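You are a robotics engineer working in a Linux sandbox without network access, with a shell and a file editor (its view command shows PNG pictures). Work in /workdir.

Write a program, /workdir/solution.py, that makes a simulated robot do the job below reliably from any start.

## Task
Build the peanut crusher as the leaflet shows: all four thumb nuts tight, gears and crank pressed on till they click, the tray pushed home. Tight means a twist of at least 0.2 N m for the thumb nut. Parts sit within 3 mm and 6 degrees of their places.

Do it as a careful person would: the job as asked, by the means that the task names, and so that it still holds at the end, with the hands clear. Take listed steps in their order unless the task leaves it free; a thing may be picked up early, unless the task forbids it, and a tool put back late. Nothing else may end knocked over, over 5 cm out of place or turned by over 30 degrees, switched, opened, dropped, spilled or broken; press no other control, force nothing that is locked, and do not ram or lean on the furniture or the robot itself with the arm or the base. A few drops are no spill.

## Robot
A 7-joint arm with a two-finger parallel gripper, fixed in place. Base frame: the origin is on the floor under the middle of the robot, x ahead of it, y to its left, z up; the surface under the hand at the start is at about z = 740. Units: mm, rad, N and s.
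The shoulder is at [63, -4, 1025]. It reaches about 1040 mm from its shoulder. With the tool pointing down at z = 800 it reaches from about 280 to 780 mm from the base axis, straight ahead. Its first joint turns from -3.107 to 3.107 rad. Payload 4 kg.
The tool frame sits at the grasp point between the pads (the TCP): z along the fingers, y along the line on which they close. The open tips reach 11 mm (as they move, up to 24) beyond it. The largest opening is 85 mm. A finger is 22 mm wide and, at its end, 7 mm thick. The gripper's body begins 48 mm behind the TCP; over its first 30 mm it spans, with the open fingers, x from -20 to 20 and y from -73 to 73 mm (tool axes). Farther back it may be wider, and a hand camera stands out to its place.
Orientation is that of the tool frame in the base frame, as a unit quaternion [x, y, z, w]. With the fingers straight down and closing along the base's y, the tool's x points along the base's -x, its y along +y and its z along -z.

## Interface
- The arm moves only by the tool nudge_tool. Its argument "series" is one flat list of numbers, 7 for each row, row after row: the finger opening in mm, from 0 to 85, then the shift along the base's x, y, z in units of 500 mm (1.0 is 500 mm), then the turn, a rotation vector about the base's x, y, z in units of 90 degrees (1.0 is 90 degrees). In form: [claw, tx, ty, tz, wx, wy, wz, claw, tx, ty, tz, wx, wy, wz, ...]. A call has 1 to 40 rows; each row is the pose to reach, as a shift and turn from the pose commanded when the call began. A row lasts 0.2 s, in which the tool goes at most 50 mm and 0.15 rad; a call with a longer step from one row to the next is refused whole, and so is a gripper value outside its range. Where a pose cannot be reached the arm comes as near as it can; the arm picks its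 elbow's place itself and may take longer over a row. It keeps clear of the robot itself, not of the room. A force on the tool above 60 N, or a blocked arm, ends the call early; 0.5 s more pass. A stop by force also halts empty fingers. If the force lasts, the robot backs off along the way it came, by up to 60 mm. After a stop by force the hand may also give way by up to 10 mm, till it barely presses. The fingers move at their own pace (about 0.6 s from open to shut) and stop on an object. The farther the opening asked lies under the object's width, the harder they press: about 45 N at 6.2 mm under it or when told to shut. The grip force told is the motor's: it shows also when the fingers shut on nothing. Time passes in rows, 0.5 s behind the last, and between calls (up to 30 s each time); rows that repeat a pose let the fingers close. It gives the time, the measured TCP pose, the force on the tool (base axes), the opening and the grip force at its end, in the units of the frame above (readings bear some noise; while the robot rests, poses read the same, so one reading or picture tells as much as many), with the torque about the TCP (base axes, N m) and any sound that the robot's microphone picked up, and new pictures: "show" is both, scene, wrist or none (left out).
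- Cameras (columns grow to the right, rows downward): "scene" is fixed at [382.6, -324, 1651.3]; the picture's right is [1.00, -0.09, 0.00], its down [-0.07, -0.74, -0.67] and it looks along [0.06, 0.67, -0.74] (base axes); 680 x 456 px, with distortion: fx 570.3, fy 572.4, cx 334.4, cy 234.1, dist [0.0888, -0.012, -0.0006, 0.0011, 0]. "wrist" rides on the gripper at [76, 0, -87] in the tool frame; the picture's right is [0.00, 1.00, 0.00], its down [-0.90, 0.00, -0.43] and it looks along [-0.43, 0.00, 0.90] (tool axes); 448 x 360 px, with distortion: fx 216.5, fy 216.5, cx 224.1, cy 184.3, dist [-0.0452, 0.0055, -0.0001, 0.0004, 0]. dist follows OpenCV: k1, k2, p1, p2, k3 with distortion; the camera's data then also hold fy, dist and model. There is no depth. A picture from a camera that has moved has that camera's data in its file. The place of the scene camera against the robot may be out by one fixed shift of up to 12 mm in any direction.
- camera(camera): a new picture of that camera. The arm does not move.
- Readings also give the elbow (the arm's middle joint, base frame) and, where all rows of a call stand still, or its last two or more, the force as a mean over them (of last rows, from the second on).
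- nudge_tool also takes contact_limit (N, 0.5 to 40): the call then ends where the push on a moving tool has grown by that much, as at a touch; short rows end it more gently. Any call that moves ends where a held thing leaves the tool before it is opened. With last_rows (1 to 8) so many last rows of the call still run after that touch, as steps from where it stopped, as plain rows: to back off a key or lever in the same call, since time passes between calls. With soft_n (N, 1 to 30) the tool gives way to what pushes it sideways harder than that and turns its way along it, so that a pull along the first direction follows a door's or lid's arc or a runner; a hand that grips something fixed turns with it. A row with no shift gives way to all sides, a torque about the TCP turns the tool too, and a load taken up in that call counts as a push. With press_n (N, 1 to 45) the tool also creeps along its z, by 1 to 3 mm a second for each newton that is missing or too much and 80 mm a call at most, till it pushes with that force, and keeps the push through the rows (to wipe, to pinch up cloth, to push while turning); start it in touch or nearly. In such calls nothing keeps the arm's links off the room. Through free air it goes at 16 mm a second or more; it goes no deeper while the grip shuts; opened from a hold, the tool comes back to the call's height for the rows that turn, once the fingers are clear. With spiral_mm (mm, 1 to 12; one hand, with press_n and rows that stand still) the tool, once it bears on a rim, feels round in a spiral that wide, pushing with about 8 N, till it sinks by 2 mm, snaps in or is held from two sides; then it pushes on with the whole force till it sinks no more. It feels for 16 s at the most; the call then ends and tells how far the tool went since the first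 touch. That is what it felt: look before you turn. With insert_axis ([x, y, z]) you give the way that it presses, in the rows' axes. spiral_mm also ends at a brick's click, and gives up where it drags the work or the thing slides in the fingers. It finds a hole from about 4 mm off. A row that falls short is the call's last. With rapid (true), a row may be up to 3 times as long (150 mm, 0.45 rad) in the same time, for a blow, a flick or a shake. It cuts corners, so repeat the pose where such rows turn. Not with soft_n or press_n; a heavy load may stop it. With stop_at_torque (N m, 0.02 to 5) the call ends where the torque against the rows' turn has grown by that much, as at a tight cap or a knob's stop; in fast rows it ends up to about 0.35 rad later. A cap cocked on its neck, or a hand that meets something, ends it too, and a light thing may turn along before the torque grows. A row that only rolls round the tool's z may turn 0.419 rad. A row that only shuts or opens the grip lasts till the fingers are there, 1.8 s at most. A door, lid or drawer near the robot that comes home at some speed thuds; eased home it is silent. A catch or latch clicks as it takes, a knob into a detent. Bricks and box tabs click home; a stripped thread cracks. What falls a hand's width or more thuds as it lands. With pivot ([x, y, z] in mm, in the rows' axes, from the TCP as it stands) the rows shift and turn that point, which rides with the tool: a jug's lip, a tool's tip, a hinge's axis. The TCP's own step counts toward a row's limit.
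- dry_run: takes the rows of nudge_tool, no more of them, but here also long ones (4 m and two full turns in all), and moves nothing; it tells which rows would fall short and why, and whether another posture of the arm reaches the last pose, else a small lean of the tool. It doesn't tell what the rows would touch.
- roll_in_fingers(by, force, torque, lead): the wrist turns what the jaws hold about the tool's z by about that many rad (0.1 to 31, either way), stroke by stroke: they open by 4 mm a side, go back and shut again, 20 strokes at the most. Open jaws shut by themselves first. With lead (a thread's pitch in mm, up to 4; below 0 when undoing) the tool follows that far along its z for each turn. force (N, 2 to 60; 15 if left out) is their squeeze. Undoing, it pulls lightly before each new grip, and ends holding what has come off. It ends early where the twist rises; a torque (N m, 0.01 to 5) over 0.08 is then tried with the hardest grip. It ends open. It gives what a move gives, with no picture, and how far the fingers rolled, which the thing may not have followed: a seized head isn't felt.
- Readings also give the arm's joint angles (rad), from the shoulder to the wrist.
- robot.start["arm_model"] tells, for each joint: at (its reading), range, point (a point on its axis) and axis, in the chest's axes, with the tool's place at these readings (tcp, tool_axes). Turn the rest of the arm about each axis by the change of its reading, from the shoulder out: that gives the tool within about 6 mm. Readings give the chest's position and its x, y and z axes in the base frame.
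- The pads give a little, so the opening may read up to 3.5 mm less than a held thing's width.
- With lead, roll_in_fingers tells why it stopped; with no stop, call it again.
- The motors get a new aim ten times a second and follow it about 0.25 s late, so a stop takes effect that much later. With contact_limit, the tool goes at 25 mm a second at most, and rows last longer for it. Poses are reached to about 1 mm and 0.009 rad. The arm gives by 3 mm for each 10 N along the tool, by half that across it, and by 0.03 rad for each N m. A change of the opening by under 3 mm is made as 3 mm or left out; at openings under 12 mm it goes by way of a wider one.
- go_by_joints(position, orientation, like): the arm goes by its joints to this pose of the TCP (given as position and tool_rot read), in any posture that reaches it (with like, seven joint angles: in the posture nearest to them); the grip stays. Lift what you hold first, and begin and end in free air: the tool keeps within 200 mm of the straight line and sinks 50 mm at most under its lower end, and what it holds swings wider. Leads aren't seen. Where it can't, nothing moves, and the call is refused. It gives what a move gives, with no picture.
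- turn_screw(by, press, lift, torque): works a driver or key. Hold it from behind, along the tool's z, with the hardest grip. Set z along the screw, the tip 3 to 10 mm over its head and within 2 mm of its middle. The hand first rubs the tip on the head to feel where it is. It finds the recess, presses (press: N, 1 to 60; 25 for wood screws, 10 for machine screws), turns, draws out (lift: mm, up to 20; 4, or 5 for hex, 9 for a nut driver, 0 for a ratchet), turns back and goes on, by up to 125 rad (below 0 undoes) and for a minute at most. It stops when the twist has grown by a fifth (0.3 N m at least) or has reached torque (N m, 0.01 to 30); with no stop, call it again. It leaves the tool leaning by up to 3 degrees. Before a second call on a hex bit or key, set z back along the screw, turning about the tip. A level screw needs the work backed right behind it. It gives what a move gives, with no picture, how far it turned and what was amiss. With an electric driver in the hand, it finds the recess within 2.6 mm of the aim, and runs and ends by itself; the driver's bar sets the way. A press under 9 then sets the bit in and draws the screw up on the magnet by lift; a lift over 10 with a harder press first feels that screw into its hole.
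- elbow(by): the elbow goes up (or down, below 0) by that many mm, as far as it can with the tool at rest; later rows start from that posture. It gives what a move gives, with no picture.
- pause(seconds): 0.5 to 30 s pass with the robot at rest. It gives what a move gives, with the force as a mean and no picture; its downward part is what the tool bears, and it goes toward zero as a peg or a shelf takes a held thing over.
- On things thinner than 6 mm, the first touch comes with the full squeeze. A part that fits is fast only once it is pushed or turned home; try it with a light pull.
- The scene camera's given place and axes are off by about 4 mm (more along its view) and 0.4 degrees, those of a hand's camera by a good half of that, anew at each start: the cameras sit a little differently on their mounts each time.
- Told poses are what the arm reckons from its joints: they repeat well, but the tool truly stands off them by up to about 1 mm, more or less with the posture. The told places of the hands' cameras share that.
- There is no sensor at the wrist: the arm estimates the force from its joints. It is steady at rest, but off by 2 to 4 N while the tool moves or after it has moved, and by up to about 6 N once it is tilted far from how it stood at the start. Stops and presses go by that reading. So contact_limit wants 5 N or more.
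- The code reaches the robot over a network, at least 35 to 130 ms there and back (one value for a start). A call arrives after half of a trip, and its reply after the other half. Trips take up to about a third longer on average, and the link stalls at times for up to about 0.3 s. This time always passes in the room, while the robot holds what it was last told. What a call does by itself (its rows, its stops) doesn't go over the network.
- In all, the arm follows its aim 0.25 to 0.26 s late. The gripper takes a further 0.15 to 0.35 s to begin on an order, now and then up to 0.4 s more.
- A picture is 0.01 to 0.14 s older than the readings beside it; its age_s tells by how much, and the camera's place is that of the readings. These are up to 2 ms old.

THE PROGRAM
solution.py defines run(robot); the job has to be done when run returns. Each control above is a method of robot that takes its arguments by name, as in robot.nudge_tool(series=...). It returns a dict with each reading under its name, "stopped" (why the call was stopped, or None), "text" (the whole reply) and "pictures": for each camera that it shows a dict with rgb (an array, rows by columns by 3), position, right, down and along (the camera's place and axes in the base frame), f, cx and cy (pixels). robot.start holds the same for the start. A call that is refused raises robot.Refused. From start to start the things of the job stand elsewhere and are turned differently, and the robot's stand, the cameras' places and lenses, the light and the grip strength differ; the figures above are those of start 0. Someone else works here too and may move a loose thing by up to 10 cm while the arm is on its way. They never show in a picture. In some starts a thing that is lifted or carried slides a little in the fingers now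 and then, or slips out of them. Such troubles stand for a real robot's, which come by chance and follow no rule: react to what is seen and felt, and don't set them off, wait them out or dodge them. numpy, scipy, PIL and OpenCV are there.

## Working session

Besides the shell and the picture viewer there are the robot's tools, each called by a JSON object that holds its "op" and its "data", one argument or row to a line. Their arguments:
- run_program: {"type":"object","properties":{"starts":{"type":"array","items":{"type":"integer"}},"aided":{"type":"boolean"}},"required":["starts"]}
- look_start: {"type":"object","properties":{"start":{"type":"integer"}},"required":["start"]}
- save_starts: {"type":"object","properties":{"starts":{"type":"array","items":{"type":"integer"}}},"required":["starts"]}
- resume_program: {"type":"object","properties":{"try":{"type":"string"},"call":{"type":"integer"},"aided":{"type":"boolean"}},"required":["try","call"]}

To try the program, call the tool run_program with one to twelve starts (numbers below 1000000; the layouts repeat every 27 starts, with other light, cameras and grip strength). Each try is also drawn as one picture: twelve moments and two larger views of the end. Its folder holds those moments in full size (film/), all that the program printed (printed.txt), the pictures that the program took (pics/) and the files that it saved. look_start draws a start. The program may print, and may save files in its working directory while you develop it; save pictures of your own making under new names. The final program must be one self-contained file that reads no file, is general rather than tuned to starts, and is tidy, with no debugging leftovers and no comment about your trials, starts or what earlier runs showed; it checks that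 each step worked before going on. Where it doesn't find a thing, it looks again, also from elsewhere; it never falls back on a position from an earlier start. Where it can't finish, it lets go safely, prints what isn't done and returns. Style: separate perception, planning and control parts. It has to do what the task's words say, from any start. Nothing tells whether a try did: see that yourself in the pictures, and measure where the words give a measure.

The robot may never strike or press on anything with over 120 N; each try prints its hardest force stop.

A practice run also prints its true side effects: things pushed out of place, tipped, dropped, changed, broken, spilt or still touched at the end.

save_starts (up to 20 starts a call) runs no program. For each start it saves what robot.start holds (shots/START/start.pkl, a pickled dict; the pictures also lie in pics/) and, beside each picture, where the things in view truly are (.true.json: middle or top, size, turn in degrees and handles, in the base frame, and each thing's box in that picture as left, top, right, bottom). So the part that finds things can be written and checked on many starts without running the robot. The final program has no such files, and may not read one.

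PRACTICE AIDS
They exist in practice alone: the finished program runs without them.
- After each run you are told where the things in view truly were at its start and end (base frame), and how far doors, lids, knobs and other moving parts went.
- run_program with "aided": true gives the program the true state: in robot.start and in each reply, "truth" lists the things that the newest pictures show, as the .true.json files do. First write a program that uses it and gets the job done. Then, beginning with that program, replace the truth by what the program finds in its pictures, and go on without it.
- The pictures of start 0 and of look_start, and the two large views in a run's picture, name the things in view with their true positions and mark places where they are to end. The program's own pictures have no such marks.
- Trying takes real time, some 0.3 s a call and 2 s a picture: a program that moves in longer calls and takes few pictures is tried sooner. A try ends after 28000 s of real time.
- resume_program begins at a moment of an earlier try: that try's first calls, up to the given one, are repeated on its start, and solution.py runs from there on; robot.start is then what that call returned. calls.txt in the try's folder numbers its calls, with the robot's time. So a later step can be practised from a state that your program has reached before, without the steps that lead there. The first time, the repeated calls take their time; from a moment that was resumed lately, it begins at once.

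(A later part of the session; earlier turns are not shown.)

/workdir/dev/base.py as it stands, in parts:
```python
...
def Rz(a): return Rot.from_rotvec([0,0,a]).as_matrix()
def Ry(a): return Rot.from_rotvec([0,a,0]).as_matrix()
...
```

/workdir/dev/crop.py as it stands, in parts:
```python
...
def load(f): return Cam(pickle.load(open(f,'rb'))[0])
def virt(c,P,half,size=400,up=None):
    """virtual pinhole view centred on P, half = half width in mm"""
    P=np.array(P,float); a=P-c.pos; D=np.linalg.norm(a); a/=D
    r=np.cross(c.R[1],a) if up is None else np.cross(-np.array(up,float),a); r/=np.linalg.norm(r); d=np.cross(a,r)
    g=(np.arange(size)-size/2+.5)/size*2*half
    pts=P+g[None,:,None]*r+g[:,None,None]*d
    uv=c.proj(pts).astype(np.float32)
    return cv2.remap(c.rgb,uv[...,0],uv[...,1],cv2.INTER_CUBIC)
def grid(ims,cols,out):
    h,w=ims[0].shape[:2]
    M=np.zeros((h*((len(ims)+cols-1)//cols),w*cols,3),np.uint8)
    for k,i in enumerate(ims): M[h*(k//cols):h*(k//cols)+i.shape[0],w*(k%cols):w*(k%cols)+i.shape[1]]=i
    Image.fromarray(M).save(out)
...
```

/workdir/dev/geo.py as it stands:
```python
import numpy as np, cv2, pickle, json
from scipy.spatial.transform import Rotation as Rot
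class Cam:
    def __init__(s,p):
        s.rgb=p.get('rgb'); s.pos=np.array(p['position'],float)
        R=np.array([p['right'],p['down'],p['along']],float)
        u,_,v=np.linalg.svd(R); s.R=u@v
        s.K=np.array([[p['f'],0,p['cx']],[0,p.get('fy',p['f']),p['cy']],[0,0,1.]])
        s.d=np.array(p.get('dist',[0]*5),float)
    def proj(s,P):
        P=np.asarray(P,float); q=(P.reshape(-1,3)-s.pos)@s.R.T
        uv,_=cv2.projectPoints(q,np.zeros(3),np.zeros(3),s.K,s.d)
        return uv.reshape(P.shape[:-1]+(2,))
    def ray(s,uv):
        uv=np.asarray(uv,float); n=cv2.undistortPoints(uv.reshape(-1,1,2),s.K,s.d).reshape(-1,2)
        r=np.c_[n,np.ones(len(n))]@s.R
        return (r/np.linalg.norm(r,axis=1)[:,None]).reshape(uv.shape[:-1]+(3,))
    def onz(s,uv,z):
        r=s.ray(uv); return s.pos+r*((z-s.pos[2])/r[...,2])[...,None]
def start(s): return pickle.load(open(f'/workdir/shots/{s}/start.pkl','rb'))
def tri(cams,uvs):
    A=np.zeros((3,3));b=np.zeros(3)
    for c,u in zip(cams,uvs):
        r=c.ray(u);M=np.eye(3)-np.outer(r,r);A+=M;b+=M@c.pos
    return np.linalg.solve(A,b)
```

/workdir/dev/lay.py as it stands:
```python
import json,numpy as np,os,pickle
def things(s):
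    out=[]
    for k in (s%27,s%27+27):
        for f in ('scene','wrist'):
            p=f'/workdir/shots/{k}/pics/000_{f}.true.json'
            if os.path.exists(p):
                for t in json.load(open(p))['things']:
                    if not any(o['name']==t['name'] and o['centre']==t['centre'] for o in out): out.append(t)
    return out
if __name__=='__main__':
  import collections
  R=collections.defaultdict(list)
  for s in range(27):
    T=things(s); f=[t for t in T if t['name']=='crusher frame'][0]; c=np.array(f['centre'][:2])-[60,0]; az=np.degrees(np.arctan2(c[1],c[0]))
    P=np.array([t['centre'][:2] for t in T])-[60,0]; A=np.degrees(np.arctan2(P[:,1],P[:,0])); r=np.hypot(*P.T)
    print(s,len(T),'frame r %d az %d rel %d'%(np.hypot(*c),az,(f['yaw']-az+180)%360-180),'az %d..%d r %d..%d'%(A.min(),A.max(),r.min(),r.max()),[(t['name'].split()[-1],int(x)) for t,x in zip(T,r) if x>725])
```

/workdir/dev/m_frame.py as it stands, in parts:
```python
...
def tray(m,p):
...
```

View /tmp/v.png

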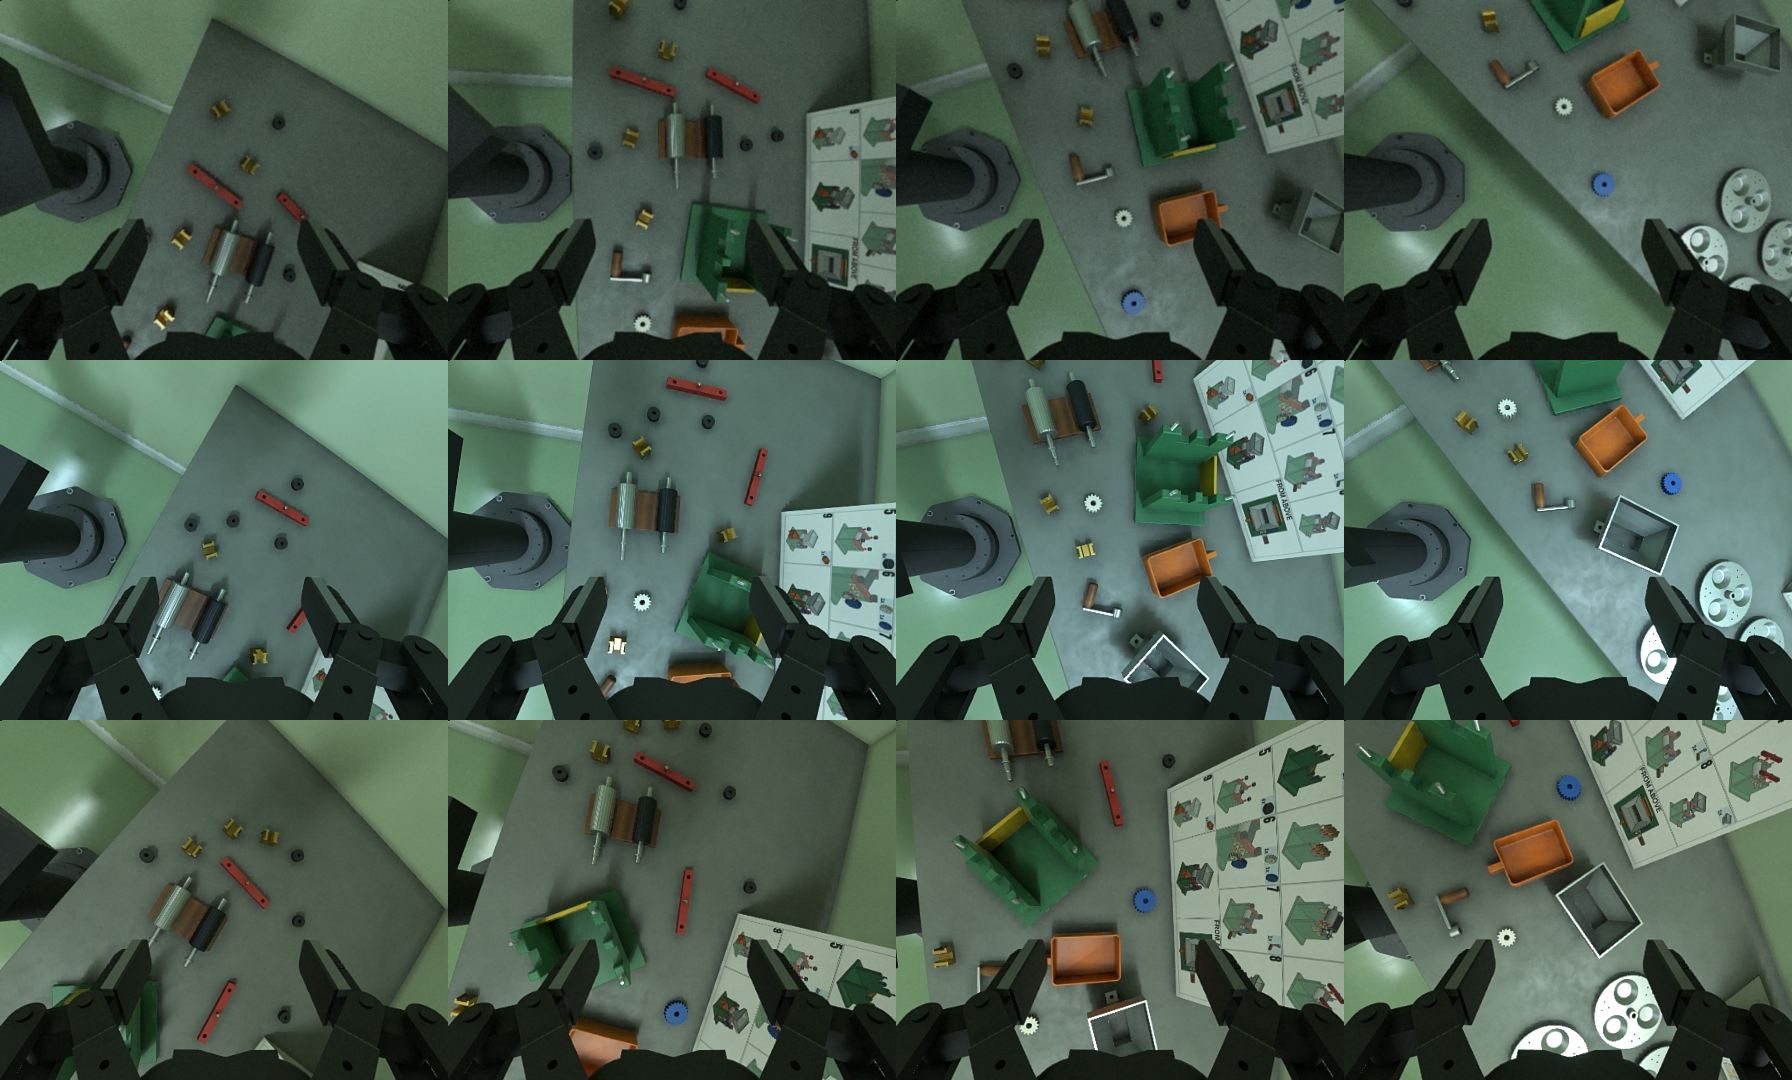

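```bash
cd /workdir/dev; python3 - <<'EOF'
import pickle,numpy as np
from lay import things
np.set_printoptions(suppress=True,linewidth=200)
out=[]
for s in range(27):
    d=pickle.load(open(f'../shots/{s}/start.pkl','rb')); p=np.array(d['position']); T=things(s); f=[t for t in T if t['name']=='crusher frame'][0]
    az=lambda c: np.degrees(np.arctan2(c[1],c[0]-60))
    A=[az(t['centre'])-az(p) for t in T]
    out.append('%d r%.0f z%.0f daz %.0f [%.0f %.0f] foot%.0f'%(s,np.hypot(p[0]-60,p[1]),p[2],az(f['centre'])-az(p),min(A),max(A),f['foot_top_z'][0]))
print(' | '.join(out))
print(d.keys()); print(d['arm_model']); print(d['pictures']['scene'].keys())
for s in (0,1,28,39): d=pickle.load(open(f'../shots/{s}/start.pkl','rb')); print(d['chest position'],d['position'],d['tool_rot'],d['joint angles'],np.round(d['pictures']['scene']['position']),d['pictures']['wrist']['f'],d['pictures']['wrist']['rgb'].shape)
EOF
```

```text
0 r411 z1116 daz 4 [-28 48] foot740 | 1 r422 z1024 daz -21 [-54 27] foot740 | 2 r484 z1014 daz 11 [-15 63] foot740 | 3 r378 z1046 daz -21 [-53 22] foot740 | 4 r497 z1060 daz -34 [-75 14] foot740 | 5 r400 z1108 daz 25 [-15 79] foot740 | 6 r362 z1084 daz -73 [-76 -17] foot740 | 7 r433 z1064 daz 40 [17 89] foot740 | 8 r494 z1046 daz -11 [-32 37] foot740 | 9 r452 z1022 daz 26 [-18 61] foot740 | 10 r422 z1078 daz -33 [-53 16] foot740 | 11 r406 z1034 daz -42 [-71 19] foot740 | 12 r405 z1115 daz -12 [-41 38] foot740 | 13 r375 z1058 daz 33 [11 83] foot740 | 14 r404 z1079 daz 41 [16 92] foot740 | 15 r401 z1046 daz -21 [-43 31] foot740 | 16 r470 z1024 daz 29 [-8 78] foot740 | 17 r405 z1071 daz -43 [-70 10] foot740 | 18 r458 z1052 daz -45 [-64 6] foot740 | 19 r354 z1099 daz -50 [-81 4] foot740 | 20 r416 z1083 daz -30 [-50 27] foot740 | 21 r406 z1093 daz -9 [-35 48]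 foot740 | 22 r405 z1032 daz 32 [8 78] foot740 | 23 r408 z1093 daz -9 [-39 34] foot740 | 24 r485 z1021 daz 17 [2 86] foot740 | 25 r401 z1071 daz -44 [-65 12] foot740 | 26 r407 z1105 daz 28 [-8 86] foot740
dict_keys(['stopped', 'text', 'time', 'position', 'tool_rot', 'force', 'moment', 'gripper_width', 'grasp_force', 'joint angles', 'elbow', 'chest position', 'chest axes', 'pictures', 'arm_model'])
{'at': [-0.15935, 0.2344, 0.52081, 1.42576, -0.11589, 1.51285, -2.46423], 'range': [[-3.05433, 3.05433], [-2.19911, 2.19911], [-3.05433, 3.05433], [0.03491, 2.53073], [-3.05433, 3.05433], [-2.04204, 2.04204], [-3.05433, 3.05433]], 'point': [[60.0, 0.0, -128.4], [59.1, -5.3, 0.0], [106.4, -19.4, 204.6], [158.6, -22.1, 408.5], [324.9, -147.2, 395.5], [407.6, -213.2, 389.3], [407.5, -213.0, 221.8]], 'axis': [[0.0, 0.0, 1.0], [0.1587, 0.9873, 0.0], [-0.2294, 0.0369, -0.9726], [0.6155, 0.7796, -0.1156], [-0.7792, 0.624, 0.0589], [0.6251, 0.7806, -0.0002], [0.0009, -0.0004, 1.0]], 'slides': [False, False, False, False, False, False, False], 'tcp': [407.4, -212.9, 79.8], 'tool_axes': [[-1.0, -0.0022, 0.0009], [-0.0022, 1.0, 0.0004], [-0.0009, 0.0004, -1.0]]}
dict_keys(['position', 'right', 'down', 'along', 'f', 'cx', 'cy', 'fy', 'dist', 'model', 'age_s', 'rgb'])
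[-0.0, 0.0, 1024.7] [381.0, 256.6, 1116.5] [-0.001, 1.0, 0.0, 0.0] [0.637, 0.234, -0.045, 1.365, 0.01, 1.545, 2.463] [ 383. -324. 1651.] 216.5 (360, 448, 3)
[0.0, -0.1, 1024.8] [307.2, 342.5, 1023.7] [0.0, 1.0, 0.0, 0.0] [0.916, 0.297, -0.033, 1.58, 0.01, 1.267, 2.189] [ 799. -504. 1476.] 216.5 (360, 448, 3)
[0.0, 0.0, 1024.9] [438.0, 140.2, 1019.8] [0.001, 1.0, 0.001, -0.001] [-0.372, 0.438, -1.052, 1.625, 0.389, 1.309, 2.396] [ 575. -428. 1644.] 216.5 (360, 448, 3)
[-0.1, -0.0, 1024.7] [189.7, 418.9, 1023.1] [0.001, 1.0, 0.0, 0.0] [1.264, 0.333, -0.007, 1.529, 0.002, 1.281, 1.871] [ 745. -470. 1748.] 216.5 (360, 448, 3)
```

```bash
cd /workdir
ls runs/005_start0/*.pkl | xargs -n1 basename | tr '\n' ' '; cd dev; cat m6.py | cut -c1-200; python3 - <<'EOF'
import pickle,glob
T={}
for f in glob.glob('../runs/005_start0/*.pkl'):
    d=pickle.load(open(f,'rb'))
    if isinstance(d,tuple):
        for t in d[3] or []: T[(t['name'],tuple(t['centre']))]=t
for k,t in T.items():
    if k[0] not in('bearing block',): print(t['name'],t['centre'],t['size'],t['yaw'],t.get('tilt'))
EOF
```

```text
bar0.pkl bar1.pkl bar2.pkl bar3.pkl bartop.pkl block0.pkl block1.pkl block2.pkl block20.pkl block21.pkl block22.pkl block23.pkl block2top.pkl block3.pkl blocktop.pkl blue0.pkl blue1.pkl blue2.pkl blue3.pkl bluetop.pkl crank0.pkl crank1.pkl crank2.pkl crank3.pkl cranktop.pkl frame0.pkl frame1.pkl frame2.pkl frame3.pkl frame4.pkl frame5.pkl frame6.pkl frame7.pkl frametop.pkl hopper0.pkl hopper1.pkl hopper2.pkl hopper3.pkl hoppertop.pkl nut0.pkl nut1.pkl nut2.pkl nut3.pkl nuttop.pkl rollers0.pkl rollers1.pkl rollers2.pkl rollers3.pkl rollerstop.pkl tray0.pkl tray1.pkl tray2.pkl tray3.pkl traytop.pkl from m_frame import *
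import pickle,sys
for st in (114,109,110,111,112,113):
    R=f'../runs/008_start{st}/'
    tr=[t for t in pickle.load(open(R+'start.pkl','rb'))['truth'] if t['name']=='crusher frame'][0]
    par=dict(f_x=tr['centre'][0],f_y=tr['centre'][1],f_z=740,f_yaw=tr['yaw'],bx=85,by=75,bh=12,wy=62.5,H=111.3,F=88,s0=6,s1=31.4,wi=43.5,wo=57.5,sx=50.5,sy=48,sr=3,sh=131,yx=43,y0=62.7,y1=68.5,yh=60)
    jobs=[(V(R+f'c{k}.pkl'),frame,'f') for k in (0,1,2,3)]
    print(st,tr['centre'],tr['yaw'])
    par,he,out=bundle(jobs,par,fixed=[k for k in par if not k.startswith('f_')],Ls=(7,6,5,4,3,2.5,2,2,1.5,1.5))
    if st==114: draw(jobs,out,'/tmp/a.png',cols=4,size=450)
import json
for k in ('s3','s4','s2'):
    for t in pickle.load(open(f'../runs/008_start114/{k}.pkl','rb'))[3]:
        if t['name'] in('crank','large blue gear','leaflet','roller rest'): print(k,{a:b for a,b in t.items() if a!='box'})
crusher frame [484.0, 393.0, 805.0] [170.0, 150.0, 131.0] -35.0 0
long silver roller [310.0, 492.0, 765.0] [35.0, 35.0, 155.0] -139.0 90
short black roller [358.0, 545.0, 765.0] [35.0, 35.0, 138.0] -139.0 90
clamp bar [228.0, 460.0, 751.0] [16.0, 124.0, 22.0] -132.0 0
clamp bar [505.0, 577.0, 751.0] [16.0, 124.0, 22.0] -142.0 0
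hopper [773.0, 133.0, 780.0] [124.0, 96.0, 81.0] -111.0 0
catch tray [681.0, 327.0, 760.0] [82.0, 142.0, 40.0] -69.0 0
thumb nut [329.0, 812.0, 747.0] [25.0, 24.0, 15.0] 119.0 0
thumb nut [166.0, 676.0, 747.0] [25.0, 24.0, 15.0] 153.0 0
thumb nut [419.0, 632.0, 747.0] [25.0, 24.0, 15.0] -52.0 0
thumb nut [319.0, 701.0, 747.0] [25.0, 24.0, 15.0] 24.0 0
small white gear [823.0, 281.0, 746.0] [29.0, 29.0, 12.0] -140.0 0
```

```bash
cd /workdir/dev; python3 - <<'EOF'
import pickle,cv2,numpy as np
from crop import *
R='../runs/005_start0/'
ims=[]
for n,P,half,ks in (('hopper',(773,133,775),85,(0,1,2,3,'top')),('tray',(681,327,760),85,(0,1,2,3,'top')),('nut',None,22,(0,1,2,3,'top')),('crank',None,55,(0,1,2,3,'top')),('blue',None,30,(0,1,2,3,'top'))):
    cs=[load(R+f'{n}{k}.pkl') for k in ks]
    if P is None:
        A=np.zeros((3,3));b=np.zeros(3)
        for k in (0,1,2,3):
            c=load(R+f'{n}{k}.pkl'); r=c.ray(np.array([224.,120.])); M=np.eye(3)-np.outer(r,r); A+=M; b+=M@c.pos
        P=np.linalg.solve(A,b); print(n,P)
    for c in cs:
        im=virt(c,P,half*(1.3 if n in('nut','crank','blue') else 1),300); ims.append((255*(im/255.)**.75).astype(np.uint8))
grid(ims,5,'/tmp/v.png')
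EOF
```

```text
nut [165.80917411 676.46936963 380.12154456]
crank [484.66432042 180.46487186 386.4109515 ]
blue [542.80814542 238.79790774 387.61262236]
```

View /tmp/v.png

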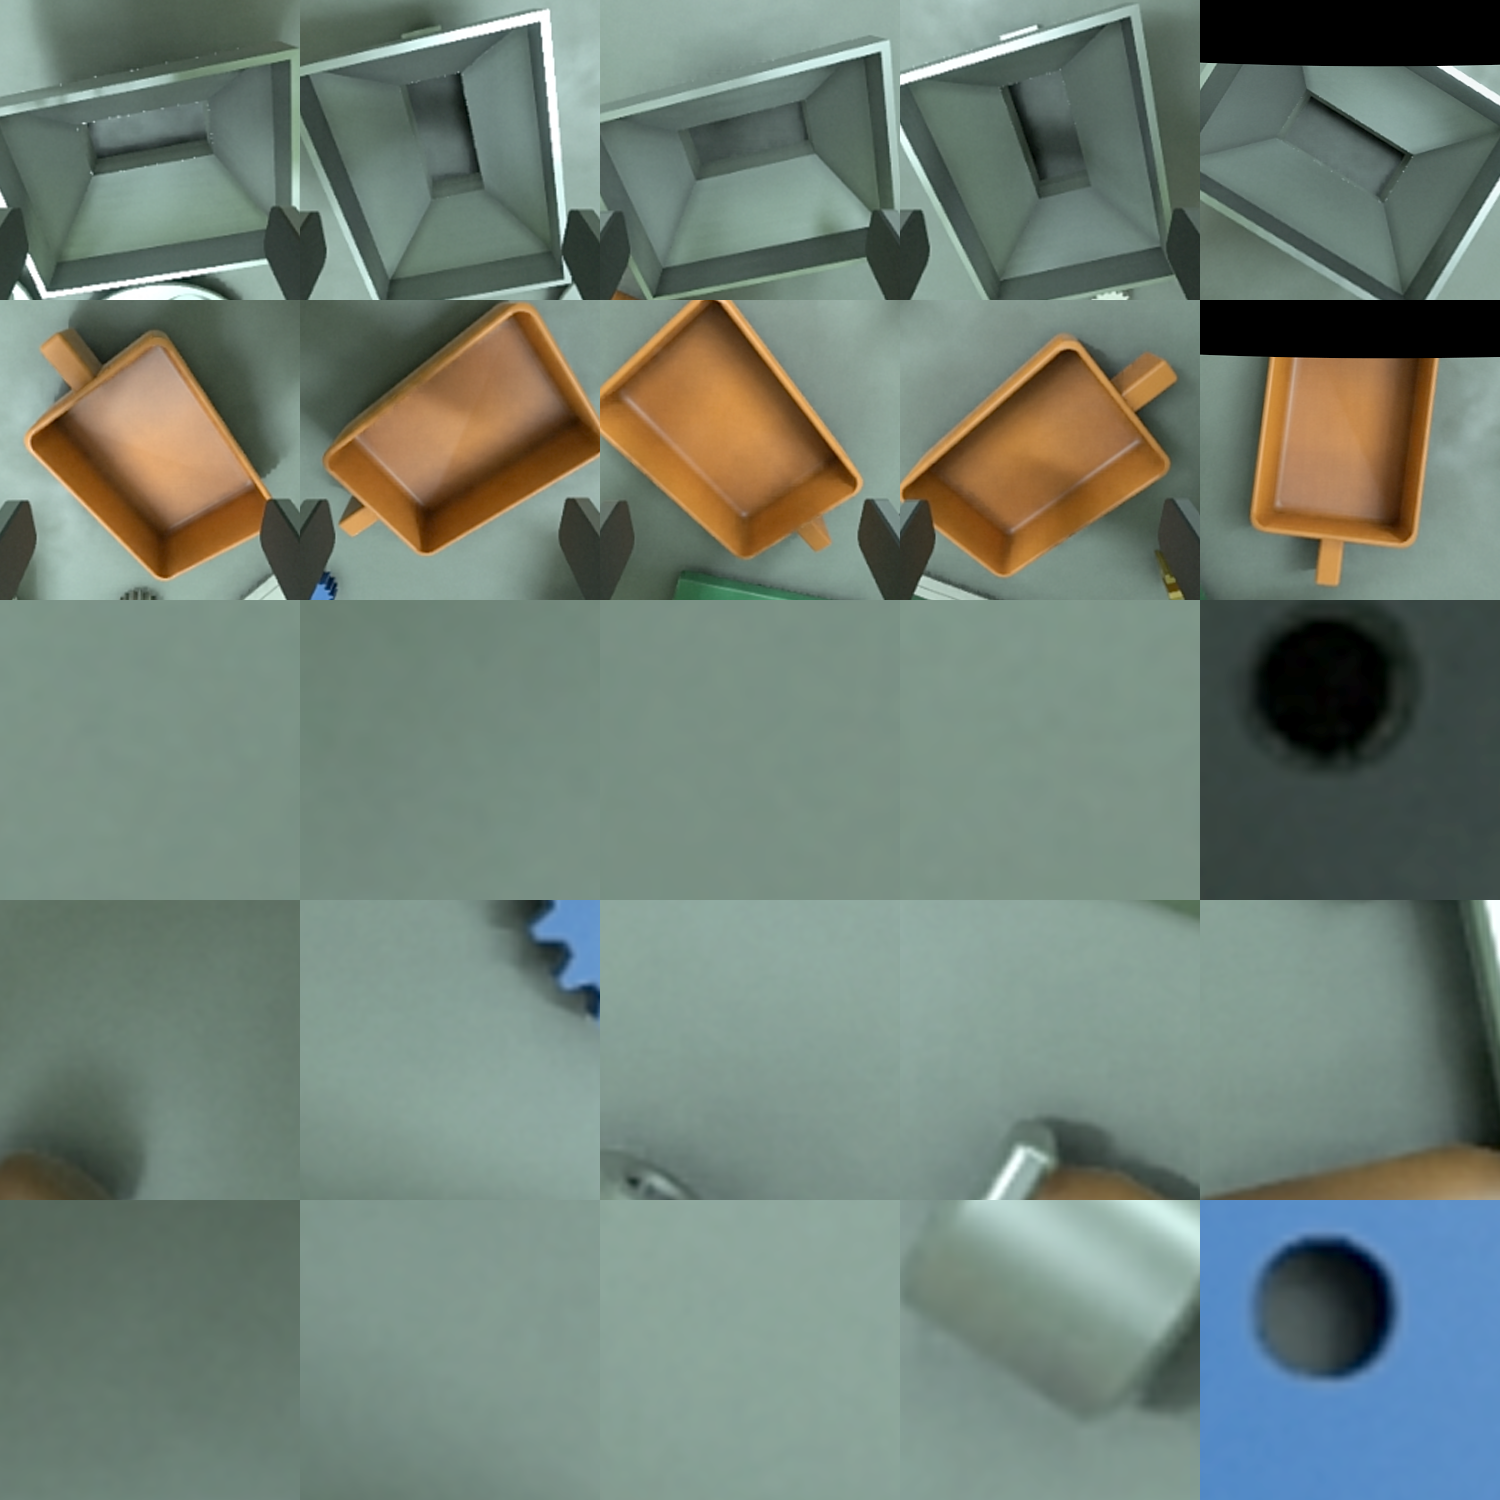

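```bash
cd /workdir/dev; python3 - <<'EOF'
import pickle,cv2,numpy as np
from crop import *
R='../runs/005_start0/'
ims=[]
for n,P,half,ks in (('nut',(166,676,747),24,(0,2,'top')),('blue',(542.8,238.8,746),34,(0,2,'top')),('crank',(484.7,180.5,750),56,(0,1,'top')),('rollers',(334,518,755),105,(0,1,'top'))):
    for k in ks:
        im=virt(load(R+f'{n}{k}.pkl'),P,half,260); ims.append((255*(im/255.)**.7).astype(np.uint8))
for f,P,h in (('010_start114/nut0_held',None,30),('014_start114/white_hover',None,30)):
    d=pickle.load(open(f'../runs/{f}.pkl','rb')); c=Cam(d[0]); Rt=Rot.from_quat(d[2]).as_matrix(); im=virt(c,np.array(d[1])+Rt[:,2]*20,h,260); ims.append((255*(im/255.)**.7).astype(np.uint8))
for st,ks in ((111,('s3','s4')),(109,('s4',)),(112,('s3',))):
  for k in ks:
    d=pickle.load(open(f'../runs/008_start{st}/{k}.pkl','rb'))
    from lay import things
    t=[t for t in things(st) if t['name']=='hopper'][0]; im=virt(Cam(d[0]),t['centre'],95,260); ims.append((255*(im/255.)**.7).astype(np.uint8))
grid(ims,6,'/tmp/v.png')
EOF
```

```text
(no output)
```

View /tmp/v.png

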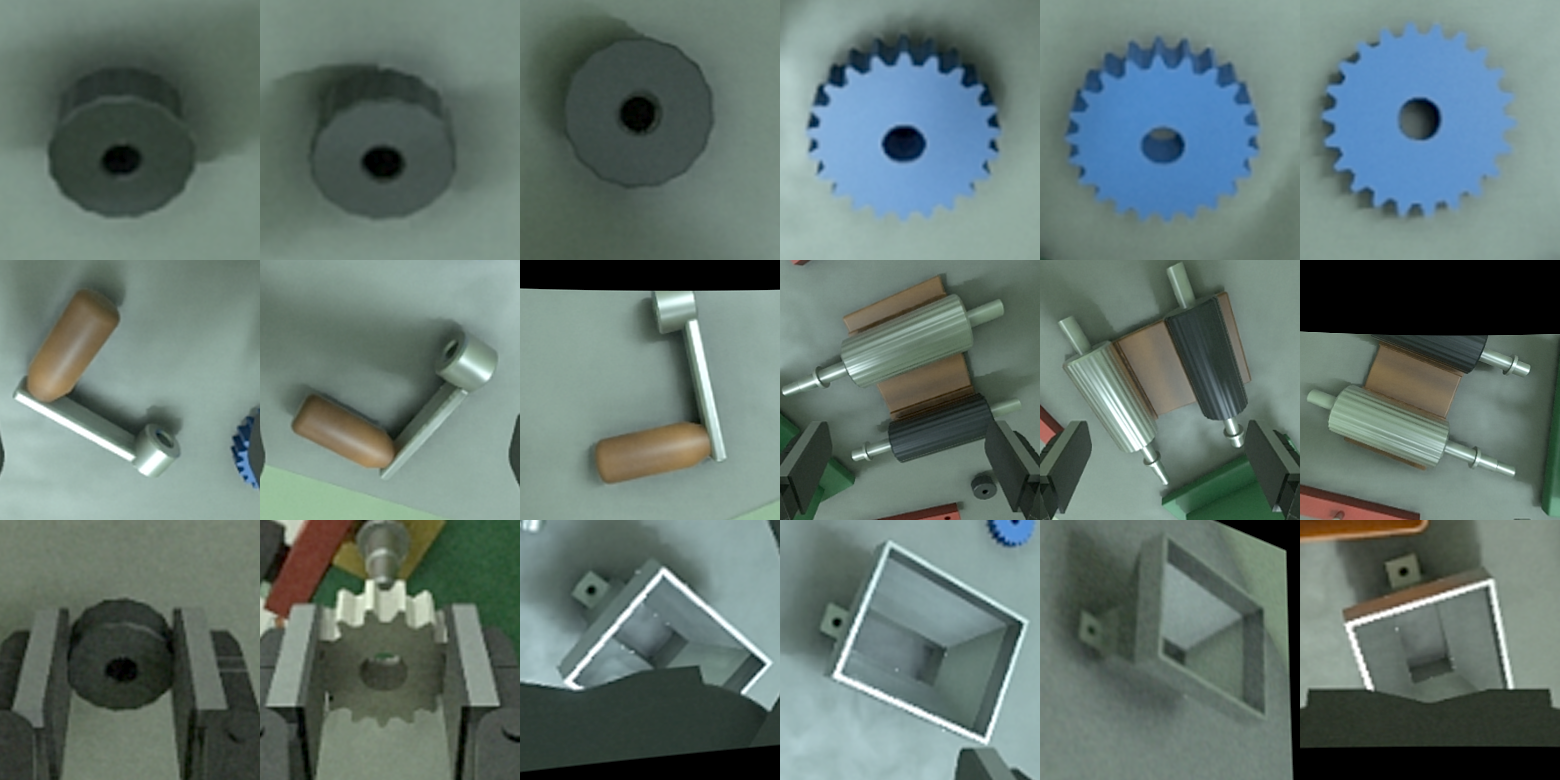

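```bash
mkdir -p /workdir/src; cd /workdir/src; cat > a_geometry.py <<'EOF'
"""Builds the peanut crusher: blocks, rollers, bars, nuts, gears, crank, hopper and tray.

Lengths are in mm, angles in rad; a pose is a 4 x 4 matrix. The file has five parts: geometry,
the kit's models, perception, planning and control.
"""
from dataclasses import dataclass
from functools import cached_property, lru_cache
from itertools import product

import cv2
import numpy as np
from numpy.linalg import inv, norm
from scipy.spatial import ConvexHull
from scipy.spatial.transform import Rotation

# ======================================================================================
# Geometry
# ======================================================================================

TABLE = 740.0
X, Y, Z = np.eye(3)
SAME = np.eye(4)
DEG = np.pi / 180


def unit(v):
    return np.asarray(v, float) / np.maximum(norm(v, axis=-1, keepdims=True), 1e-9)


def wrap(angle):
    return (angle + np.pi) % (2 * np.pi) - np.pi


def heading(v):
    return np.arctan2(v[1], v[0])


def rigid(rotation=np.eye(3), position=(0, 0, 0)):
    pose = np.eye(4)
    pose[:3, :3], pose[:3, 3] = rotation, position
    return pose


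def shift(v):
    return rigid(position=v)


def turn(vector, centre=np.zeros(3)):
    """The turn by a rotation vector about a point."""
    rotation = cv2.Rodrigues(np.asarray(vector, float))[0]
    return rigid(rotation, centre - rotation @ centre)


def turn_between(a, b):
    """The rotation vector that takes the axes of pose a to those of pose b."""
    return Rotation.from_matrix(b[:3, :3] @ a[:3, :3].T).as_rotvec()


def align(a, b, centre=np.zeros(3)):
    """The least turn that takes direction a to direction b."""
    axis = np.cross(a, b)
    square = axis if norm(axis) > 1e-6 else np.cross(a, Y if abs(a[0]) > 0.9 else X)
    return turn(unit(square) * np.arctan2(norm(axis), np.dot(a, b)), centre)


def facing(z, y, position):
    """The pose with these z and y axes."""
    z = unit(z)
    x = unit(np.cross(y, z))
    return rigid(np.column_stack([x, np.cross(z, x), z]), position)


def blend(a, b, share):
    pose = turn(turn_between(a, b) * share) @ a
    pose[:3, 3] = a[:3, 3] + (b[:3, 3] - a[:3, 3]) * share
    return pose


def apply(pose, points):
    return points @ pose[:3, :3].T + pose[:3, 3]


def spins(axis, count):
    return [turn(axis * 2 * np.pi * k / count) for k in range(count)]


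def grid(radius, step):
    """Level offsets that fill a disc."""
    line = np.arange(-int(radius / step), int(radius / step) + 1) * step
    offsets = np.array([(x, y, 0.0) for x in line for y in line])
    return offsets[norm(offsets, axis=1) <= radius + 1e-6]


@dataclass
class Solid:
    """A convex piece: its corners, its straight or round edges, and a cylinder's barrel."""
    corners: np.ndarray
    colour: str = None
    lines: tuple = ()
    rings: tuple = ()
    barrel: tuple = None


def taper(low, high, z, colour=None):
    """The solid between two level rectangles (x0, x1, y0, y1) at the heights z."""
    corners = np.array([(r[i], r[j], h) for r, h in zip((low, high), z)
                        for j in (2, 3) for i in (0, 1)], float)
    lines = [(corners[k], corners[k + bit]) for k in range(8) for bit in (1, 2, 4) if not k & bit]
    return Solid(corners, colour, lines)


def box(x, y, z, colour=None):
    return taper((*x, *y), (*x, *y), z, colour)


def ring(centre, axis, radius, count):
    """Points on a circle about one of the axes X, Y, Z, and the circle's direction at each."""
    u, v = np.roll(axis, 1), np.roll(axis, 2)
    angles = np.arange(count)[:, None] * 2 * np.pi / count
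    outward = np.cos(angles) * u + np.sin(angles) * v
    return np.asarray(centre) + radius * outward, np.cross(axis, outward)


def cylinder(axis, radius, span, colour=None, through=(0, 0, 0), sharp=True):
    ends = [np.asarray(through) + axis * s for s in span]
    corners = np.vstack([ring(end, axis, radius, 16)[0] for end in ends])
    rings = [(end, axis, radius) for end in ends] if sharp else ()
    return Solid(corners, colour, (), rings, (*ends, radius))


class Shape:
    """A union of convex solids; holes are given as rings (centre, axis, radius)."""

    def __init__(self, solids, holes=(), step=2.0):
        self.solids, self.holes, self.step = solids, holes, step
        self.hulls = [ConvexHull(solid.corners) for solid in solids]
        planes = [np.unique(hull.equations.round(5), axis=0) for hull in self.hulls]
        self.planes = np.vstack(planes)
        self.firsts = np.cumsum([0] + [len(p) for p in planes[:-1]])
        self.corners = np.vstack([solid.corners for solid in solids])
        self.centre = (self.corners.min(0) + self.corners.max(0)) / 2
        self.radius = norm(self.corners - self.centre, axis=1).max()

    def distance(self, points):
        """How far points lie outside; somewhat too little near corners."""
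        heights = points @ self.planes[:, :3].T + self.planes[:, 3]
        return np.maximum.reduceat(heights, self.firsts, axis=1).min(axis=1)

    def hides(self, points, eye):
        """Which points the shape hides from the eye."""
        sight = eye - points
        nearest = np.clip(((self.centre - points) * sight).sum(1) / (sight ** 2).sum(1), 0, 1)
        hidden = norm(points + nearest[:, None] * sight - self.centre, axis=1) < self.radius
        if hidden.any():
            slopes = sight[hidden] @ self.planes[:, :3].T + 1e-9
            crossings = -(points[hidden] @ self.planes[:, :3].T + self.planes[:, 3] + 0.1) / slopes
            enter = np.maximum.reduceat(np.where(slopes < 0, crossings, 0), self.firsts, axis=1)
            leave = np.minimum.reduceat(np.where(slopes > 0, crossings, 1), self.firsts, axis=1)
            hidden[hidden] = (enter < leave).any(axis=1)
        return hidden

    @cached_property
    def skin(self):
        """Points all over the surface, and the colour at each."""
        spacing, points, colours = 2 * self.step, [], []
        for solid, hull in zip(self.solids, self.hulls):
            patches = [solid.corners]
            for triangle in solid.corners[hull.simplices]:
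                n = int(np.ptp(triangle, axis=0).max() / spacing * 1.5) + 1
                i, j = np.tril_indices(n + 1)
                patches.append(np.column_stack([n - i, i - j, j]) @ triangle / n)
            patch = np.vstack(patches)
            kept = np.unique(np.round(patch / spacing), axis=0, return_index=True)[1]
            points.append(patch[np.union1d(kept, range(len(solid.corners)))])
            colours += [solid.colour] * len(points[-1])
        return np.vstack(points), np.array(colours)

    @cached_property
    def creases(self):
        """Points on the sharp edges, and the edges' directions there."""
        def circle(centre, axis, radius):
            return ring(centre, axis, radius, max(8, int(2 * np.pi * radius / self.step)))

        pieces = [circle(*r) for solid in self.solids for r in solid.rings]
        for a, b in (line for solid in self.solids for line in solid.lines):
            n = max(1, int(norm(b - a) / self.step))
            shares = (np.arange(n)[:, None] + 0.5) / n
            pieces.append((a + shares * (b - a), np.tile(unit(b - a), (n, 1))))
        points, along = (np.vstack(part) for part in zip(*pieces))
        u = unit(np.cross(along, (0.3, 0.5, 0.8)))
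        v = np.cross(along, u)
        buried = np.mean([self.distance(points + 0.4 * (np.cos(a) * u + np.sin(a) * v)) < 0
                          for a in np.arange(36) * 10 * DEG], axis=0)
        sharp = (abs(buried - 0.5) > 0.06) & (buried < 0.9)
        once = np.unique(points[sharp].round(1), axis=0, return_index=True)[1]
        pieces = [(points[sharp][once], along[sharp][once])] + [circle(*h) for h in self.holes]
        return tuple(np.vstack(part) for part in zip(*pieces))

    def outline(self, eye):
        """The sharp edges and the flanks of the round pieces that show from the eye."""
        pieces = [self.creases]
        for a, b, radius in (solid.barrel for solid in self.solids if solid.barrel):
            axis, n = unit(b - a), max(1, int(norm(b - a) / self.step))
            toward = eye - a - axis * np.dot(eye - a, axis)
            lean = min(radius / max(norm(toward), 1e-6), 1.0)
            middle = a + (np.arange(n)[:, None] + 0.5) / n * (b - a) + radius * lean * unit(toward)
            aside = radius * np.sqrt(1 - lean ** 2) * np.cross(axis, unit(toward))
            pieces += [(middle + side * aside, np.tile(axis, (n, 1))) for side in (1, -1)]
        points, along = (np.vstack(part) for part in zip(*pieces))
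        shown = ~self.hides(points, eye)
        return points[shown], along[shown]


EOF
cd ../dev; python3 - <<'EOF'
import pickle,cv2,numpy as np
from crop import *
d=pickle.load(open('../runs/014_start114/white_hover.pkl','rb')); print({k:v for k,v in d[0].items() if k!='rgb'},d[1],d[2])
a=(255*(d[0]['rgb']/255.)**.7).astype(np.uint8)
d=pickle.load(open('../runs/019_start114/after.pkl','rb'));b=(255*(d[0]['rgb']/255.)**.7).astype(np.uint8)
cv2.imwrite('/tmp/v.png',cv2.resize(np.hstack([a,b]),None,fx=1.8,fy=1.8,interpolation=cv2.INTER_CUBIC)[...,::-1])
EOF
```

```text
{'position': array([494.3, -86.6, 879.4]), 'right': array([ 0.3025, -0.3963, -0.867 ]), 'down': array([-0.8163,  0.3619, -0.4502]), 'along': array([ 0.4922,  0.8438, -0.2139]), 'f': 216.5, 'cx': 224.1, 'cy': 184.3, 'fy': 216.5, 'dist': array([-0.0452,  0.0055, -0.0001,  0.0004,  0.    ]), 'model': 'radial', 'age_s': 0.024} [523.7, 18.1, 840.7] [0.693, -0.139, 0.467, -0.532]
```

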